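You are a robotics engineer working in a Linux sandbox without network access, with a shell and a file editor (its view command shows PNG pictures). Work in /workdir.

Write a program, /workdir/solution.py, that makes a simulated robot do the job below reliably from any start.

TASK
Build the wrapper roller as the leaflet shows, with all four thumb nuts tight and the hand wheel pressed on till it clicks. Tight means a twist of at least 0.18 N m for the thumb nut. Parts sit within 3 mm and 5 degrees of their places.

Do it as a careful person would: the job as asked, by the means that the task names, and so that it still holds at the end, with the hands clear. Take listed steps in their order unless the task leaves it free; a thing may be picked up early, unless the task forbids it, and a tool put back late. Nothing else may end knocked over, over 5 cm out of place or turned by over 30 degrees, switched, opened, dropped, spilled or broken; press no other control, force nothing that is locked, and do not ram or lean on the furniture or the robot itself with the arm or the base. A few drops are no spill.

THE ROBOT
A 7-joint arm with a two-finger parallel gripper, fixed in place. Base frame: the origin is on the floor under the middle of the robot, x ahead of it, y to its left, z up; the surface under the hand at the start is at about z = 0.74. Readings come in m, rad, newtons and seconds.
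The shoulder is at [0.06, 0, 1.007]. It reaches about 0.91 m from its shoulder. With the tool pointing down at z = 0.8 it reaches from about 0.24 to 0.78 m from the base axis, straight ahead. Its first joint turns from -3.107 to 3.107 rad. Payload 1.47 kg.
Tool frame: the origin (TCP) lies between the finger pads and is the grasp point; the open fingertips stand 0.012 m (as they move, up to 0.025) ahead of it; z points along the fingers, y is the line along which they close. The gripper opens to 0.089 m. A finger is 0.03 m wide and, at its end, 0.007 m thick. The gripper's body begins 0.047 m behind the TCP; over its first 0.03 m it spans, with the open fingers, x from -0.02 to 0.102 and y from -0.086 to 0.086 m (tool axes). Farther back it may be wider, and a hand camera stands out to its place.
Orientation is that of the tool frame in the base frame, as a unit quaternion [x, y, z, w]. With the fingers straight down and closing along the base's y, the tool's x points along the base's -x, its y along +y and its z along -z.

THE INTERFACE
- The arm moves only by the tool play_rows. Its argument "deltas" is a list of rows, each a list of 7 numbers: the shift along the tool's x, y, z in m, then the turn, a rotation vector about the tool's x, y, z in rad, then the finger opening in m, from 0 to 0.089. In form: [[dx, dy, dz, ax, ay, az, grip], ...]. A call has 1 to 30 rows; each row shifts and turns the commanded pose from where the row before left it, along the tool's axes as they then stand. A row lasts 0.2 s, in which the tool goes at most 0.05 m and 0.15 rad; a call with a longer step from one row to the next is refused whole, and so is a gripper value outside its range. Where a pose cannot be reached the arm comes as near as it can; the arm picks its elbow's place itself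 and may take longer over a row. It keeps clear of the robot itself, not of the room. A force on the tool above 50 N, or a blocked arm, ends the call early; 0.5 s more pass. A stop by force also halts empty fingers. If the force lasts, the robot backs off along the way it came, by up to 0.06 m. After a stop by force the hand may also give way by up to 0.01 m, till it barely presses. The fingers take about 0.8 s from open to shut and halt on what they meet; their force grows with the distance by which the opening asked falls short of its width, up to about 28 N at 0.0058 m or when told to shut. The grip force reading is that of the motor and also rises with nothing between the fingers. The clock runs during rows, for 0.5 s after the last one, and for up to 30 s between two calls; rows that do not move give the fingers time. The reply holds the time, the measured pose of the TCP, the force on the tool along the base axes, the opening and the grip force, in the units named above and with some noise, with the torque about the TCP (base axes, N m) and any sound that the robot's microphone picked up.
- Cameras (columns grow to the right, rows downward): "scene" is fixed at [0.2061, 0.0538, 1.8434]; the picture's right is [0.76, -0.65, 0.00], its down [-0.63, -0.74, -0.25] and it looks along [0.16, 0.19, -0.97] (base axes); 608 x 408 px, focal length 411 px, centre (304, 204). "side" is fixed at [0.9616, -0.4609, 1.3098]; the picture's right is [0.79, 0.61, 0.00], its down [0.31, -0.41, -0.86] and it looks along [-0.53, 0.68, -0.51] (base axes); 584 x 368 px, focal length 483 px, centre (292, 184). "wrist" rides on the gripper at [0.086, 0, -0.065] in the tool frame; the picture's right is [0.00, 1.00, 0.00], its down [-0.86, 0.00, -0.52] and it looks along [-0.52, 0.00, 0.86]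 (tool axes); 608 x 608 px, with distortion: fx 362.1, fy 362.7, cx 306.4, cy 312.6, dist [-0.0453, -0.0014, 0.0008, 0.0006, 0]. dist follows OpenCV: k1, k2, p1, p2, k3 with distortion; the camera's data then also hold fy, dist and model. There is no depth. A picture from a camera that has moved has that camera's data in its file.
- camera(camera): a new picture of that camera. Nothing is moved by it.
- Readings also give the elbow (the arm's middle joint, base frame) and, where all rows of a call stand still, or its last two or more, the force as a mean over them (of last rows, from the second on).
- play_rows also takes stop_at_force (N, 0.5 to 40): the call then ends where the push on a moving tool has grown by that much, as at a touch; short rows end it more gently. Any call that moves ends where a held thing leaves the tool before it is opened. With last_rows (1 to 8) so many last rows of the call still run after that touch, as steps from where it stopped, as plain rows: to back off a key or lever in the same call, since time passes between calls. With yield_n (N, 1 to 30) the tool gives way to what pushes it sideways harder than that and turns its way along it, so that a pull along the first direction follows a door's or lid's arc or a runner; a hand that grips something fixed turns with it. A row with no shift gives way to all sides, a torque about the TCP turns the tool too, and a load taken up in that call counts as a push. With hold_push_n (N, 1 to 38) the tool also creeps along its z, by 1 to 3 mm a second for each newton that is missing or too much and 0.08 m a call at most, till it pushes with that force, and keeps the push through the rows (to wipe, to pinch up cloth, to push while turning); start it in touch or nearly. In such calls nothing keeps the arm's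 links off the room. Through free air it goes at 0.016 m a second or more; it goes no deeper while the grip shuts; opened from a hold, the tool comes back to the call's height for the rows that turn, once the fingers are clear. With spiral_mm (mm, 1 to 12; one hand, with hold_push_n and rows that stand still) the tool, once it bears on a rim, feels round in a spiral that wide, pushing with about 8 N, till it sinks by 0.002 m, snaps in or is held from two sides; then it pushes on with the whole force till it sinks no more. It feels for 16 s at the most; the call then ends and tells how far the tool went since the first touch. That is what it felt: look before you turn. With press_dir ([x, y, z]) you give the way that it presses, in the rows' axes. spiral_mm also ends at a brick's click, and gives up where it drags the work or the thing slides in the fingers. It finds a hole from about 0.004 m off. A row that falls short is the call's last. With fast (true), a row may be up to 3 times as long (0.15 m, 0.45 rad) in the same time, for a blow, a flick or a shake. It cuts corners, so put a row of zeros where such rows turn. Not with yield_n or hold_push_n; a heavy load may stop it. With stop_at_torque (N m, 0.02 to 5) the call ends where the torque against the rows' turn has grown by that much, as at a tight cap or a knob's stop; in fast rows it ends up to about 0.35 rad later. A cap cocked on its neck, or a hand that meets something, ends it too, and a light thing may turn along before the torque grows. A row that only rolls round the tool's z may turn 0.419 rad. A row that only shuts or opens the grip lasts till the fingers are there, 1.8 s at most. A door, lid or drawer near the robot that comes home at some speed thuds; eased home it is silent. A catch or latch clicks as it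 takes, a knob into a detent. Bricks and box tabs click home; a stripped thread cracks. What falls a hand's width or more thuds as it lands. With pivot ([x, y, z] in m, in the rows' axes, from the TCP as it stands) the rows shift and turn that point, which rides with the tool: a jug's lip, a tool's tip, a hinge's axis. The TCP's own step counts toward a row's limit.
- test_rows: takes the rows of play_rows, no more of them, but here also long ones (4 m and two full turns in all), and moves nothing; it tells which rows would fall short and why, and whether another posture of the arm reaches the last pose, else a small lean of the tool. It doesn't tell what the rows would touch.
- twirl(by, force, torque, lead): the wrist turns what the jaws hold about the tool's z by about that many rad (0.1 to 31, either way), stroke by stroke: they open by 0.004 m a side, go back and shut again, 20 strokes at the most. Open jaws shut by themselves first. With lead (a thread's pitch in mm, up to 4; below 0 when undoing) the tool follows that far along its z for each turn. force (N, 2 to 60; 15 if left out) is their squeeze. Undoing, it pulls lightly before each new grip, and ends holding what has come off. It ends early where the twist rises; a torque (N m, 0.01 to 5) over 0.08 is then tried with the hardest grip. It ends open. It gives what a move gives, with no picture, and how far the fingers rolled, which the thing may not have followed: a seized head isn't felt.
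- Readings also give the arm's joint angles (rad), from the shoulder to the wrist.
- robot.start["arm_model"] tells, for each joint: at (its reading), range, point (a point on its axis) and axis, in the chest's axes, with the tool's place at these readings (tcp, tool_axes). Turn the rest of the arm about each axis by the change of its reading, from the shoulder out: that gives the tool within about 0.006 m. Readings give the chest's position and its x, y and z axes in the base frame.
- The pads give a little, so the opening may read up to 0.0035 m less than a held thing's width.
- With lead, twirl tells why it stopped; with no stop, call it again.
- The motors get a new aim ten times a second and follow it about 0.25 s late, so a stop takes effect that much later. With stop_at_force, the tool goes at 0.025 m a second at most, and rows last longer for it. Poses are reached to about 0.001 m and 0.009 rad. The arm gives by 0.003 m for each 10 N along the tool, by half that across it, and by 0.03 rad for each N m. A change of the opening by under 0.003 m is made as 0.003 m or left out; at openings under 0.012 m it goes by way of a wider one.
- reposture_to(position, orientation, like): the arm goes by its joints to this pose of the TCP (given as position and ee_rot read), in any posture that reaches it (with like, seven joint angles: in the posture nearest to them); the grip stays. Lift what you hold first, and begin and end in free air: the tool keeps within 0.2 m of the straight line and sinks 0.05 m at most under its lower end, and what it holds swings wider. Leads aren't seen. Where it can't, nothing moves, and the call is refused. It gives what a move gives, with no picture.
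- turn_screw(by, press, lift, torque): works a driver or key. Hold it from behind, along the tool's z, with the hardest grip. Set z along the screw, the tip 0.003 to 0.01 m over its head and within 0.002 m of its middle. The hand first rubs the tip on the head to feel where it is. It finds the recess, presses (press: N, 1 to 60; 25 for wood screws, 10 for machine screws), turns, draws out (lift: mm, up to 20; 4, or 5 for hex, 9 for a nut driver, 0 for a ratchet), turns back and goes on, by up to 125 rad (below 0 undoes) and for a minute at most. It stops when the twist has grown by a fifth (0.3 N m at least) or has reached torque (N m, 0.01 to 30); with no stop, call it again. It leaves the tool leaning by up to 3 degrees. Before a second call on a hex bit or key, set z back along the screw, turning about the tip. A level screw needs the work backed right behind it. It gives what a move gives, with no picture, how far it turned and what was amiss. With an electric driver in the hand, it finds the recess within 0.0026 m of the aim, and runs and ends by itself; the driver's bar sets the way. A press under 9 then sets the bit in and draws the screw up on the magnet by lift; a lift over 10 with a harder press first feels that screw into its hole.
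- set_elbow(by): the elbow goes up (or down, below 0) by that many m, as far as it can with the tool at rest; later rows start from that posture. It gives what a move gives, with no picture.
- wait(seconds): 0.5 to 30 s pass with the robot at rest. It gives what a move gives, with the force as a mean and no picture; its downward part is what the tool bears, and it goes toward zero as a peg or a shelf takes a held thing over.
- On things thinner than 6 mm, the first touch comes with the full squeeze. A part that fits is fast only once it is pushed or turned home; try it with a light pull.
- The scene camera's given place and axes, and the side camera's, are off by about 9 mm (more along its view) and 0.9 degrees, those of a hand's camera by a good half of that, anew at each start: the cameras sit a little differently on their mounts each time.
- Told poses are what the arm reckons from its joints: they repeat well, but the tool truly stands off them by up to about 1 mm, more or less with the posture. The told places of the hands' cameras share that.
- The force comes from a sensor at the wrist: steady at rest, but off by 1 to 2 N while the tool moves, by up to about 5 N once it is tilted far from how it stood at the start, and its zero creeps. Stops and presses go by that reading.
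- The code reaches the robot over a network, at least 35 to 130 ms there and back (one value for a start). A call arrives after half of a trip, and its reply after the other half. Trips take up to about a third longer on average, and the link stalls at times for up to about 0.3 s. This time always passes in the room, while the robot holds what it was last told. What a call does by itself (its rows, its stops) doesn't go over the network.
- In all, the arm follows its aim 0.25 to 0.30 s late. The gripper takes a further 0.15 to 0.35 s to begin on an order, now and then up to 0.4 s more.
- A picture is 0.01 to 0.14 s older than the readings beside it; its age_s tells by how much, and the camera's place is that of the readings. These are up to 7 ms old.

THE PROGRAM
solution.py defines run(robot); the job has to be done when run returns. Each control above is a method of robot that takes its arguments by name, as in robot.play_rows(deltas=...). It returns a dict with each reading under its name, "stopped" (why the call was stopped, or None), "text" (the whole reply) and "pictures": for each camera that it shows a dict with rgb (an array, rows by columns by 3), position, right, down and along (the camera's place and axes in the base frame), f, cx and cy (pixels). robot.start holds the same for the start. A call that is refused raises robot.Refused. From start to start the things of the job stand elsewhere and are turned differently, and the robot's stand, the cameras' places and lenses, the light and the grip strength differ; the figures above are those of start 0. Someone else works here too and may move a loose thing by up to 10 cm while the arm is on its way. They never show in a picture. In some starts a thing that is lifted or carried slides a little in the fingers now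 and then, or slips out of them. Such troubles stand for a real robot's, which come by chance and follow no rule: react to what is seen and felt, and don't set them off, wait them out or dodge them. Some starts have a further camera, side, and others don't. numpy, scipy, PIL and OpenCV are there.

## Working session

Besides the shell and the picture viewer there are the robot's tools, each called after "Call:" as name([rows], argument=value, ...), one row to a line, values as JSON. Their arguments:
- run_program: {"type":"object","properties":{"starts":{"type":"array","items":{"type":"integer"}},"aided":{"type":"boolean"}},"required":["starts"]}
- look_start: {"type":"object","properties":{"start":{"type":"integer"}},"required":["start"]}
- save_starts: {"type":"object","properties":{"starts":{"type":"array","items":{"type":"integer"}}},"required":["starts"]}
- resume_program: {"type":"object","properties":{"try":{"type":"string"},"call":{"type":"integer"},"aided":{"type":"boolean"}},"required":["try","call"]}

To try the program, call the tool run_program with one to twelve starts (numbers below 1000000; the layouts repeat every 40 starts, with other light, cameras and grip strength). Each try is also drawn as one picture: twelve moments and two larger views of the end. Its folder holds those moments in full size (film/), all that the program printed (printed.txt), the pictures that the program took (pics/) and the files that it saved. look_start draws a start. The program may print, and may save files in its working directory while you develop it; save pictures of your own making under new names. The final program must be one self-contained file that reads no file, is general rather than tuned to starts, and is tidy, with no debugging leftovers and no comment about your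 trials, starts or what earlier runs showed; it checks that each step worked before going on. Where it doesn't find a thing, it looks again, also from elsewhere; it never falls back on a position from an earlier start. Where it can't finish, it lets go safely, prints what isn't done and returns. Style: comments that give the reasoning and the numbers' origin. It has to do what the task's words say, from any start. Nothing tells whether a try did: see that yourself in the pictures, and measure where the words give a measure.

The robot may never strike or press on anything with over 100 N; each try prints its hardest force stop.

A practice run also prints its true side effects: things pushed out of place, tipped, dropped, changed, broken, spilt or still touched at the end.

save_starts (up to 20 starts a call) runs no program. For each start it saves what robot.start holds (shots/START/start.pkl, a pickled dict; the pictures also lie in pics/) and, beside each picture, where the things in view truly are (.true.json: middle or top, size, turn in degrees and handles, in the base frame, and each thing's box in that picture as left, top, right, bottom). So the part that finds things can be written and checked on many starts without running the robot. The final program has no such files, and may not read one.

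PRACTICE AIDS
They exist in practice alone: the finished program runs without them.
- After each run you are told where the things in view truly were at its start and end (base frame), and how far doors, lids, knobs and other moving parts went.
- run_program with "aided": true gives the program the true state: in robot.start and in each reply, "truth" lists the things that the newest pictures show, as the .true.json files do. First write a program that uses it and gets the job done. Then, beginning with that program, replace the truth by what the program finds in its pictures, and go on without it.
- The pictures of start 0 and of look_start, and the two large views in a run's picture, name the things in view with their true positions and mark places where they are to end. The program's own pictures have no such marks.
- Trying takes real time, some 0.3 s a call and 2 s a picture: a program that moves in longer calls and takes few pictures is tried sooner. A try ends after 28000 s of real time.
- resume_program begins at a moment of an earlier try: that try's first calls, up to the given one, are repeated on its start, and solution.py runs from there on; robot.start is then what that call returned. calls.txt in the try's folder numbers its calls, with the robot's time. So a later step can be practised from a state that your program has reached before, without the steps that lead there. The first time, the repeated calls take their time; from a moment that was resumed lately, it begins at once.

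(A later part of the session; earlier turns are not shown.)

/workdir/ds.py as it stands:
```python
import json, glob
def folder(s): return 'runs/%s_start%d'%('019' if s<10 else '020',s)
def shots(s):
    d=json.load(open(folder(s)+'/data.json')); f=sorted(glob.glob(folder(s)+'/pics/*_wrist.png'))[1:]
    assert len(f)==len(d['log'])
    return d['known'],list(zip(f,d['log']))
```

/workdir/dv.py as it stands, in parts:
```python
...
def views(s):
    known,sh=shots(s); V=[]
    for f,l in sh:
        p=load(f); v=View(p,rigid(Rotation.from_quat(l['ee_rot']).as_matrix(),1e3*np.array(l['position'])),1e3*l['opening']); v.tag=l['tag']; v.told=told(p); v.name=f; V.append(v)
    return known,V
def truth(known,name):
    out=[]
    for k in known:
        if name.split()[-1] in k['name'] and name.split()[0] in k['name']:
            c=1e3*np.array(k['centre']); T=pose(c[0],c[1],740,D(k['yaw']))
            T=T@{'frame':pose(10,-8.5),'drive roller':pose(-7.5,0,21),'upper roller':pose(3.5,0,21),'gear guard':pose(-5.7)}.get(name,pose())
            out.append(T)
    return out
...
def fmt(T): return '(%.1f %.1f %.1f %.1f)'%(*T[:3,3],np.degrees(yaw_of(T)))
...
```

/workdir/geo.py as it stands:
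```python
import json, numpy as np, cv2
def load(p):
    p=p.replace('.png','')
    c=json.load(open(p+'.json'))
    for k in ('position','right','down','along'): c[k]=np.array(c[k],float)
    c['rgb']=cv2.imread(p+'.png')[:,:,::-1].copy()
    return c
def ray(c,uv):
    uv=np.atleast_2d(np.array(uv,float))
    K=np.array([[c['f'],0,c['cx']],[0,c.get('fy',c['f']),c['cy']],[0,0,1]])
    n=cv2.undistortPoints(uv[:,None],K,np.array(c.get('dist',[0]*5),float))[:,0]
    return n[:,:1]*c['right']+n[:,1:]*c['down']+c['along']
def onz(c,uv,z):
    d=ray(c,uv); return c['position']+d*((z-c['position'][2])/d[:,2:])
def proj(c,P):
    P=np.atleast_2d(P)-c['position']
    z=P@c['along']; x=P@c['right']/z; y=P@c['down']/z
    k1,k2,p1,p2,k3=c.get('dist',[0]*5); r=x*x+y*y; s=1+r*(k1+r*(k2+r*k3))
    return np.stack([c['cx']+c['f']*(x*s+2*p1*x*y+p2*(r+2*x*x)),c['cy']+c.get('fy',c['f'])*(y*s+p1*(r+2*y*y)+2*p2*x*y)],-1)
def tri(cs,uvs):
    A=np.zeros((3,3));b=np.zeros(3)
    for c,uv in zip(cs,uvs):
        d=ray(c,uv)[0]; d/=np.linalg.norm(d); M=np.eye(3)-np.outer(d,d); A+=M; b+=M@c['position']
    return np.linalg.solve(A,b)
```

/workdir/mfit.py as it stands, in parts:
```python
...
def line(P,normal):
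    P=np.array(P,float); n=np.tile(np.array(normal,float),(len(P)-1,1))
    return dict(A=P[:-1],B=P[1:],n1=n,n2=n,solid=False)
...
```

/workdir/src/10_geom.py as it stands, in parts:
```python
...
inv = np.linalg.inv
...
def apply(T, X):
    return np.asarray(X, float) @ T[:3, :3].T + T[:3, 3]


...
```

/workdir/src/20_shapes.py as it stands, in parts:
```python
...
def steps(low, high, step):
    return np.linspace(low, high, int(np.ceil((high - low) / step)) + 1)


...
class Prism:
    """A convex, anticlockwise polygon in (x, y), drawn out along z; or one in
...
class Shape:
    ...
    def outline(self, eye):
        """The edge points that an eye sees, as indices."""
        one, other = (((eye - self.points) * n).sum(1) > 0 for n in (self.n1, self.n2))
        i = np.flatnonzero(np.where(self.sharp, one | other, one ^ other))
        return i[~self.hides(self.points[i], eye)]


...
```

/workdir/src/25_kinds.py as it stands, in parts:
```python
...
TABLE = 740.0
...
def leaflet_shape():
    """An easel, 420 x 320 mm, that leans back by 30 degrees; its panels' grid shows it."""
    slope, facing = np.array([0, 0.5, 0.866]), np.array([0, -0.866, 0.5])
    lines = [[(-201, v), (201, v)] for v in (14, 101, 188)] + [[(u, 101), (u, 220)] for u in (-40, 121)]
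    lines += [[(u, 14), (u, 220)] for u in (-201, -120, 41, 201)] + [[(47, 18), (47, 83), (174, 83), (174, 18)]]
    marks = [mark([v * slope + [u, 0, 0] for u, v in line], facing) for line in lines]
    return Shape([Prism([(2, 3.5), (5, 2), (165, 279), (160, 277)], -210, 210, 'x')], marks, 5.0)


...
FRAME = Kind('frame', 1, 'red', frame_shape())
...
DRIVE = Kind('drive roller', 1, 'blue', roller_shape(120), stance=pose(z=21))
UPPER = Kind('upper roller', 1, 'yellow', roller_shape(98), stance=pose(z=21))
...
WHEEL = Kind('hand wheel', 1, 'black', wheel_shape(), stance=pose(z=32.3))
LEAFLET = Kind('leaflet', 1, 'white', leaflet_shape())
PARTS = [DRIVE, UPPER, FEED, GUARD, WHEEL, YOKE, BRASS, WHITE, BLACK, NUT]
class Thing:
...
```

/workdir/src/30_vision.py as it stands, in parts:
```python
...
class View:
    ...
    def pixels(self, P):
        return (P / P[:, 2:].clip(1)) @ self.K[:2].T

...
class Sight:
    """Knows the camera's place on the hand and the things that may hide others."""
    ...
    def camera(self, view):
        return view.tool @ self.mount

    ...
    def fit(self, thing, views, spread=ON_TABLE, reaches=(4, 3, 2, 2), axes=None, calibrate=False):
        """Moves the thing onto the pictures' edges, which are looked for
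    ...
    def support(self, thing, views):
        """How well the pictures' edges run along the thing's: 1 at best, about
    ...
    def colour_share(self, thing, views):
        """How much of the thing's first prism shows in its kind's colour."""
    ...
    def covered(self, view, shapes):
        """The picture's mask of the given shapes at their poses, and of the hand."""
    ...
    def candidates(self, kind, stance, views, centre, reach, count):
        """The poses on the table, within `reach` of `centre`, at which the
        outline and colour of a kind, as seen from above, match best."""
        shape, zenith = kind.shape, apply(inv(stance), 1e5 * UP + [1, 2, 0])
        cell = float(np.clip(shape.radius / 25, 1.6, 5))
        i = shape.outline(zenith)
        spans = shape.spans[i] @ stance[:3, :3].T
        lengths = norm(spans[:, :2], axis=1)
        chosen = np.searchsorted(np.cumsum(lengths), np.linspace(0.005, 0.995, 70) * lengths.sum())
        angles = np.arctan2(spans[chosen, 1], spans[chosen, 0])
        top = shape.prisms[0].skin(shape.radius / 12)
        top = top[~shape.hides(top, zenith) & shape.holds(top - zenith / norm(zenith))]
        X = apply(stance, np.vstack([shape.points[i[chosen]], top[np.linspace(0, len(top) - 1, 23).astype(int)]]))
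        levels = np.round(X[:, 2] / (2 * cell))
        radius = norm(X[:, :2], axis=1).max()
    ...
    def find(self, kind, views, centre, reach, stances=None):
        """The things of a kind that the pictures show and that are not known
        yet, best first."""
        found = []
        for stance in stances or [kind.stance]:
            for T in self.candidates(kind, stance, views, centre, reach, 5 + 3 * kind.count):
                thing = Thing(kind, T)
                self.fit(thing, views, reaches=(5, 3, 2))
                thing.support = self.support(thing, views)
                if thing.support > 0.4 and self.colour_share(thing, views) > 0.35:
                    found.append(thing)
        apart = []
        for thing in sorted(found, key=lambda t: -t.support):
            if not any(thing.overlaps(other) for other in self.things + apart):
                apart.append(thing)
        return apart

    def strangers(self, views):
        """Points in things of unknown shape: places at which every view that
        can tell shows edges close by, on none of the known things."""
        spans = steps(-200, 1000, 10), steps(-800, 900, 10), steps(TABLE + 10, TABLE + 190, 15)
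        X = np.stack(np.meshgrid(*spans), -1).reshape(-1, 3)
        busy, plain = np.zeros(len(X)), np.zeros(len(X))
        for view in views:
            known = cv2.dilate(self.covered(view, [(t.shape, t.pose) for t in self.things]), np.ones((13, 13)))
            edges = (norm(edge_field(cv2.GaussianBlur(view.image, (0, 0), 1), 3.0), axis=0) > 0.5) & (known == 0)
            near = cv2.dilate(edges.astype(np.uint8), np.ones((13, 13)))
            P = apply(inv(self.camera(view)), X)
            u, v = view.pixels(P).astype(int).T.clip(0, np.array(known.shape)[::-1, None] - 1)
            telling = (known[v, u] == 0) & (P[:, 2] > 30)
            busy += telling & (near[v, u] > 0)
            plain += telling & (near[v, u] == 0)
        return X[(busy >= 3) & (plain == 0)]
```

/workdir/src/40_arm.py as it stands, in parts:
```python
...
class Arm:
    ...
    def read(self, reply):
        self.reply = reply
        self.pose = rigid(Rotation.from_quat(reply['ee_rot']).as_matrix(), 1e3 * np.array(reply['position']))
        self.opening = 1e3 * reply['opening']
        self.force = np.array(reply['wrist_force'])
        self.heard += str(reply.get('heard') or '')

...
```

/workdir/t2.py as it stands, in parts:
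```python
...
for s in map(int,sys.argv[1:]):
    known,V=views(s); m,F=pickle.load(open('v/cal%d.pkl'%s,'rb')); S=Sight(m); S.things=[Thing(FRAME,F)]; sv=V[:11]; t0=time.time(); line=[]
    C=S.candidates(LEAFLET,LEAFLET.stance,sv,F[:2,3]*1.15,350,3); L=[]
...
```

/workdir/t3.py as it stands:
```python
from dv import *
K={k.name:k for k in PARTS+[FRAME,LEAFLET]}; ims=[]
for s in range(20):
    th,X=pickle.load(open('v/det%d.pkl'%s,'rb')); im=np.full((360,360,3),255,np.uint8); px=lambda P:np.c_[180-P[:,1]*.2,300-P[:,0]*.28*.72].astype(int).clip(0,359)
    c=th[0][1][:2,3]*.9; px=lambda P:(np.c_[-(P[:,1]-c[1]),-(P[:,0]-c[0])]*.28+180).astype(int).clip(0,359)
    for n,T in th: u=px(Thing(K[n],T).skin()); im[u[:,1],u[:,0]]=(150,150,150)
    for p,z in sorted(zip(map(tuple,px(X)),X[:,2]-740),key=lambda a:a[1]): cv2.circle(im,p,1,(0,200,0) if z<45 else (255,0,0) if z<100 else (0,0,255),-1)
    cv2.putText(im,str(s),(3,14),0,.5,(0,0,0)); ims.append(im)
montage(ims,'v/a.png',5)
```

View /workdir/v/a.png

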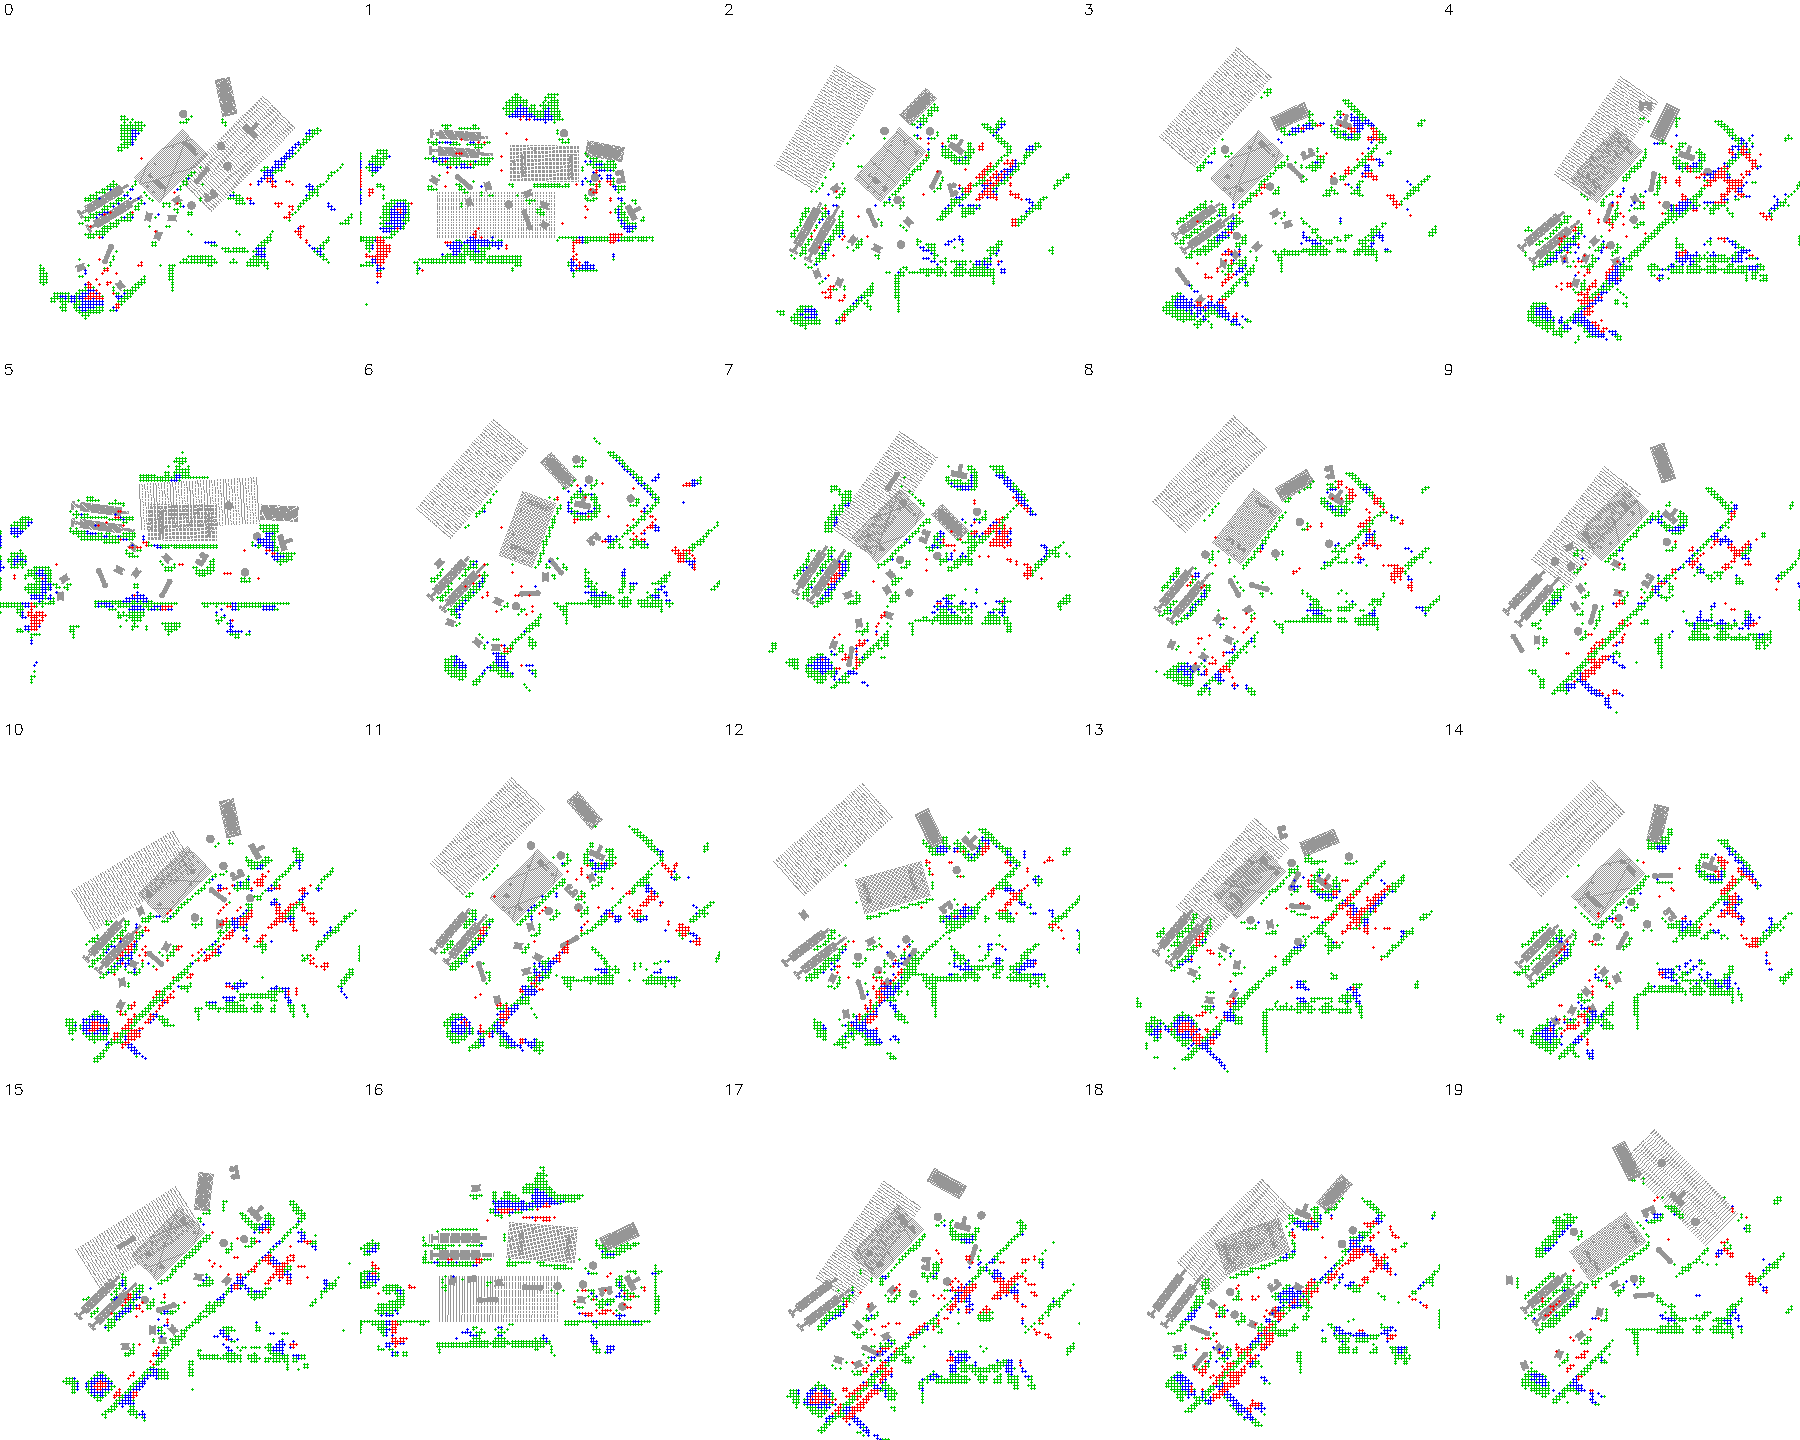

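```bash
cd /workdir && python3 - <<'EOF'
s=open('src/30_vision.py').read()
s=s.replace("cell = float(np.clip(shape.radius / 25, 1.6, 5))\n        i = shape.outline(zenith)\n","cell = float(np.clip(shape.radius / 25, 1.6, 3))\n        i = shape.outline(zenith)\n        i = i[apply(stance, shape.points[i])[:, 2] < 140]       # higher up, few views overlap\n")
s=s.replace("self.fit(thing, views, reaches=(5, 3, 2))","self.fit(thing, views, reaches=(6, 4, 3, 2))")
a=s.index("    def strangers(")
s=s[:a]+'''    def strangers(self, views):
        """Points in things of unknown shape: places that every view shows in
        another colour than the table's, and that have such places under them."""
        plan = np.stack(np.meshgrid(steps(-200, 1000, 6), steps(-800, 900, 6)), -1)
        maps = []
        for view in views:
            known = cv2.dilate(self.covered(view, [(t.shape, t.pose) for t in self.things]), np.ones((9, 9)))
            odd = (abs(cv2.GaussianBlur(view.tint, (0, 0), 1)) > [0.6, 0.25, 0.12]).any(2) & (known == 0)
            odd = cv2.dilate(odd.astype(np.uint8), np.ones((9, 9)))
            maps.append(np.where(known > 0, 0, np.where(odd > 0, 1, -100)))
        points, standing = [], np.ones(plan.shape[:2], np.uint8)
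        for z in TABLE + steps(10, 250, 10):
            X = np.c_[plan[standing > 0], np.full(standing.sum(), z)]
            votes = np.zeros(len(X))
            for view, verdicts in zip(views, maps):
                u, v = view.pixels(apply(inv(self.camera(view)), X)).astype(int).T
                votes += verdicts[v.clip(0, len(verdicts) - 1), u.clip(0, verdicts.shape[1] - 1)]
            points.append(X[votes >= 2])
            standing[standing > 0] = votes >= 2
            standing = cv2.dilate(standing, np.ones((3, 3)))
        return np.vstack(points)
'''
open('src/30_vision.py','w').write(s)
s=open('src/25_kinds.py').read()
s=s.replace('''    return Shape([Prism([(2, 3.5), (5, 2), (165, 279), (160, 277)], -210, 210, 'x')], marks, 5.0)''','''
    def sheet(u0, u1, v0, v1, proud):
        front = [v * slope[1:] + proud * facing[1:] for v in (v1, v0)]
        return Prism([v * slope[1:] - 2 * facing[1:] for v in (v0, v1)] + front, u0, u1, 'x')

    return Shape([sheet(47, 174, 18, 83, 0.1), sheet(-210, 210, 4, 320, 0)], marks, 4.0)''')
s=s.replace(" + [[(47, 18), (47, 83), (174, 83), (174, 18)]]","").replace("'leaflet', 1, 'white'","'leaflet', 1, 'red'")
open('src/25_kinds.py','w').write(s)
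EOF
cat > t5.py <<'EOF'
from dv import *
cv2.setNumThreads(1)
K={k.name:k for k in PARTS+[FRAME,LEAFLET]}
for s in map(int,sys.argv[1:]):
    known,V=views(s); m,F=pickle.load(open('v/cal%d.pkl'%s,'rb')); S=Sight(m); S.things=[Thing(FRAME,F)]; sv=V[:11]; t0=time.time(); line=[]
    C=S.candidates(LEAFLET,LEAFLET.stance,sv,F[:2,3]*1.15,300,4); L=[]
    for T in C: t=Thing(LEAFLET,T); S.fit(t,sv,reaches=(6,4,3)); L.append((S.support(t,sv),t))
    S.things.append(max(L,key=lambda x:x[0])[1]); line.append('leaflet '+' '.join('%.2f'%x[0] for x in L)+' col %.2f %.0fs'%(S.colour_share(S.things[-1],sv),time.time()-t0))
    for k in (DRIVE,UPPER):
        f=S.find(k,sv,F[:2,3]*.9,560); S.things+=f[:1]; line.append('%.2f '%f[0].support+fmt(inv(truth(known,k.name)[0])@f[0].pose))
    S.things+=[Thing(K[n],T) for n,T in pickle.load(open('v/det%d.pkl'%s,'rb'))[0][4:]]
    X=S.strangers(sv); pickle.dump(([(t.kind.name,t.pose) for t in S.things],X),open('v/det%d.pkl'%s,'wb'))
    print(s,'%.0fs'%(time.time()-t0),' | '.join(line),flush=True)
EOF
export OMP_NUM_THREADS=1 OPENBLAS_NUM_THREADS=1; (python3 t5.py 3 5 7 1 0 2 4 6 8 9 > v/o1.txt 2>&1 & python3 t5.py 16 12 15 18 10 11 13 14 17 19 > v/o2.txt 2>&1; wait); cat v/o1.txt v/o2.txt; python3 t3.py
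```

```text
3 14s leaflet 0.34 0.32 0.45 0.28 col 0.38 4s | 0.66 (0.1 -0.0 -0.0 -0.4) | 0.67 (-0.1 -0.2 0.0 -0.4)
5 13s leaflet 0.58 0.76 0.35 0.47 col 0.42 3s | 0.66 (-0.4 -0.4 -0.0 -0.6) | 0.65 (-0.6 -0.4 -0.0 -0.5)
7 14s leaflet 0.56 0.34 0.44 0.43 col 0.42 3s | 0.66 (0.3 0.0 0.1 -0.2) | 0.61 (0.4 -0.1 0.0 -0.1)
1 12s leaflet 0.75 0.50 0.39 0.46 col 0.38 3s | 0.67 (-0.1 0.2 -0.0 0.1) | 0.71 (0.0 -0.2 0.0 -0.0)
0 13s leaflet 0.71 0.46 0.38 0.41 col 0.60 3s | 0.70 (-0.9 -1.0 -0.0 0.4) | 0.70 (-1.1 0.2 -0.0 0.4)
2 12s leaflet 0.81 0.55 0.49 0.46 col 0.55 3s | 0.71 (0.1 -0.3 -0.0 -0.5) | 0.72 (0.1 -0.6 -0.0 -0.5)
4 12s leaflet 0.85 0.46 0.52 0.39 col 0.37 3s | 0.69 (1.3 -0.4 0.0 -0.0) | 0.51 (0.9 1.9 0.0 1.8)
6 12s leaflet 0.79 0.49 0.44 0.33 col 0.51 3s | 0.76 (-0.4 0.4 -0.2 -0.3) | 0.70 (0.5 0.1 -0.1 -0.5)
8 14s leaflet 0.77 0.47 0.29 0.47 col 0.41 3s | 0.77 (0.6 -0.3 -0.0 0.1) | 0.74 (0.4 -0.3 -0.0 0.1)
9 11s leaflet 0.67 0.52 0.44 0.46 col 0.63 3s | 0.76 (1.4 -0.6 -0.0 -0.5) | 0.71 (0.8 -1.3 -0.0 -0.3)
16 15s leaflet 0.72 0.50 0.45 0.37 col 0.55 4s | 0.64 (-0.8 -0.6 -0.0 -0.1) | 0.67 (0.0 -0.1 -0.0 -0.0)
12 12s leaflet 0.82 0.56 0.53 0.53 col 0.51 3s | 0.74 (0.2 -2.1 -0.0 -0.3) | 0.72 (-0.3 -2.0 0.1 -0.6)
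15 14s leaflet 0.70 0.37 0.35 0.34 col 0.63 4s | 0.74 (-0.2 0.4 -0.0 0.2) | 0.65 (0.0 1.1 0.0 0.3)
18 12s leaflet 0.82 0.56 0.53 0.50 col 0.40 3s | 0.70 (-0.5 -0.5 -0.0 -0.4) | 0.63 (-0.4 -0.2 0.0 -0.2)
10 12s leaflet 0.46 0.54 0.53 0.48 col 0.62 3s | 0.71 (-0.4 -0.6 -0.1 -0.0) | 0.71 (0.6 -0.2 -0.0 -0.0)
11 12s leaflet 0.63 0.36 0.40 0.36 col 0.42 3s | 0.73 (-0.7 0.3 0.0 0.4) | 0.69 (-0.8 0.2 0.0 0.2)
13 12s leaflet 0.60 0.38 0.45 0.37 col 0.57 3s | 0.75 (0.5 -0.0 -0.0 -0.4) | 0.72 (0.1 -0.2 -0.0 -0.4)
14 13s leaflet 0.58 0.83 0.43 0.46 col 0.53 3s | 0.69 (0.7 -0.7 0.1 -0.2) | 0.72 (0.2 -1.1 -0.0 -0.0)
17 12s leaflet 0.61 0.45 0.54 0.12 col 0.25 3s | 0.71 (-0.3 -1.1 -0.0 -0.4) | 0.70 (-0.9 -1.2 -0.0 -0.4)
19 12s leaflet 0.80 0.54 0.42 0.32 col 0.37 3s | 0.70 (0.6 -0.7 0.1 -0.1) | 0.70 (0.2 -0.2 0.1 -0.1)
```

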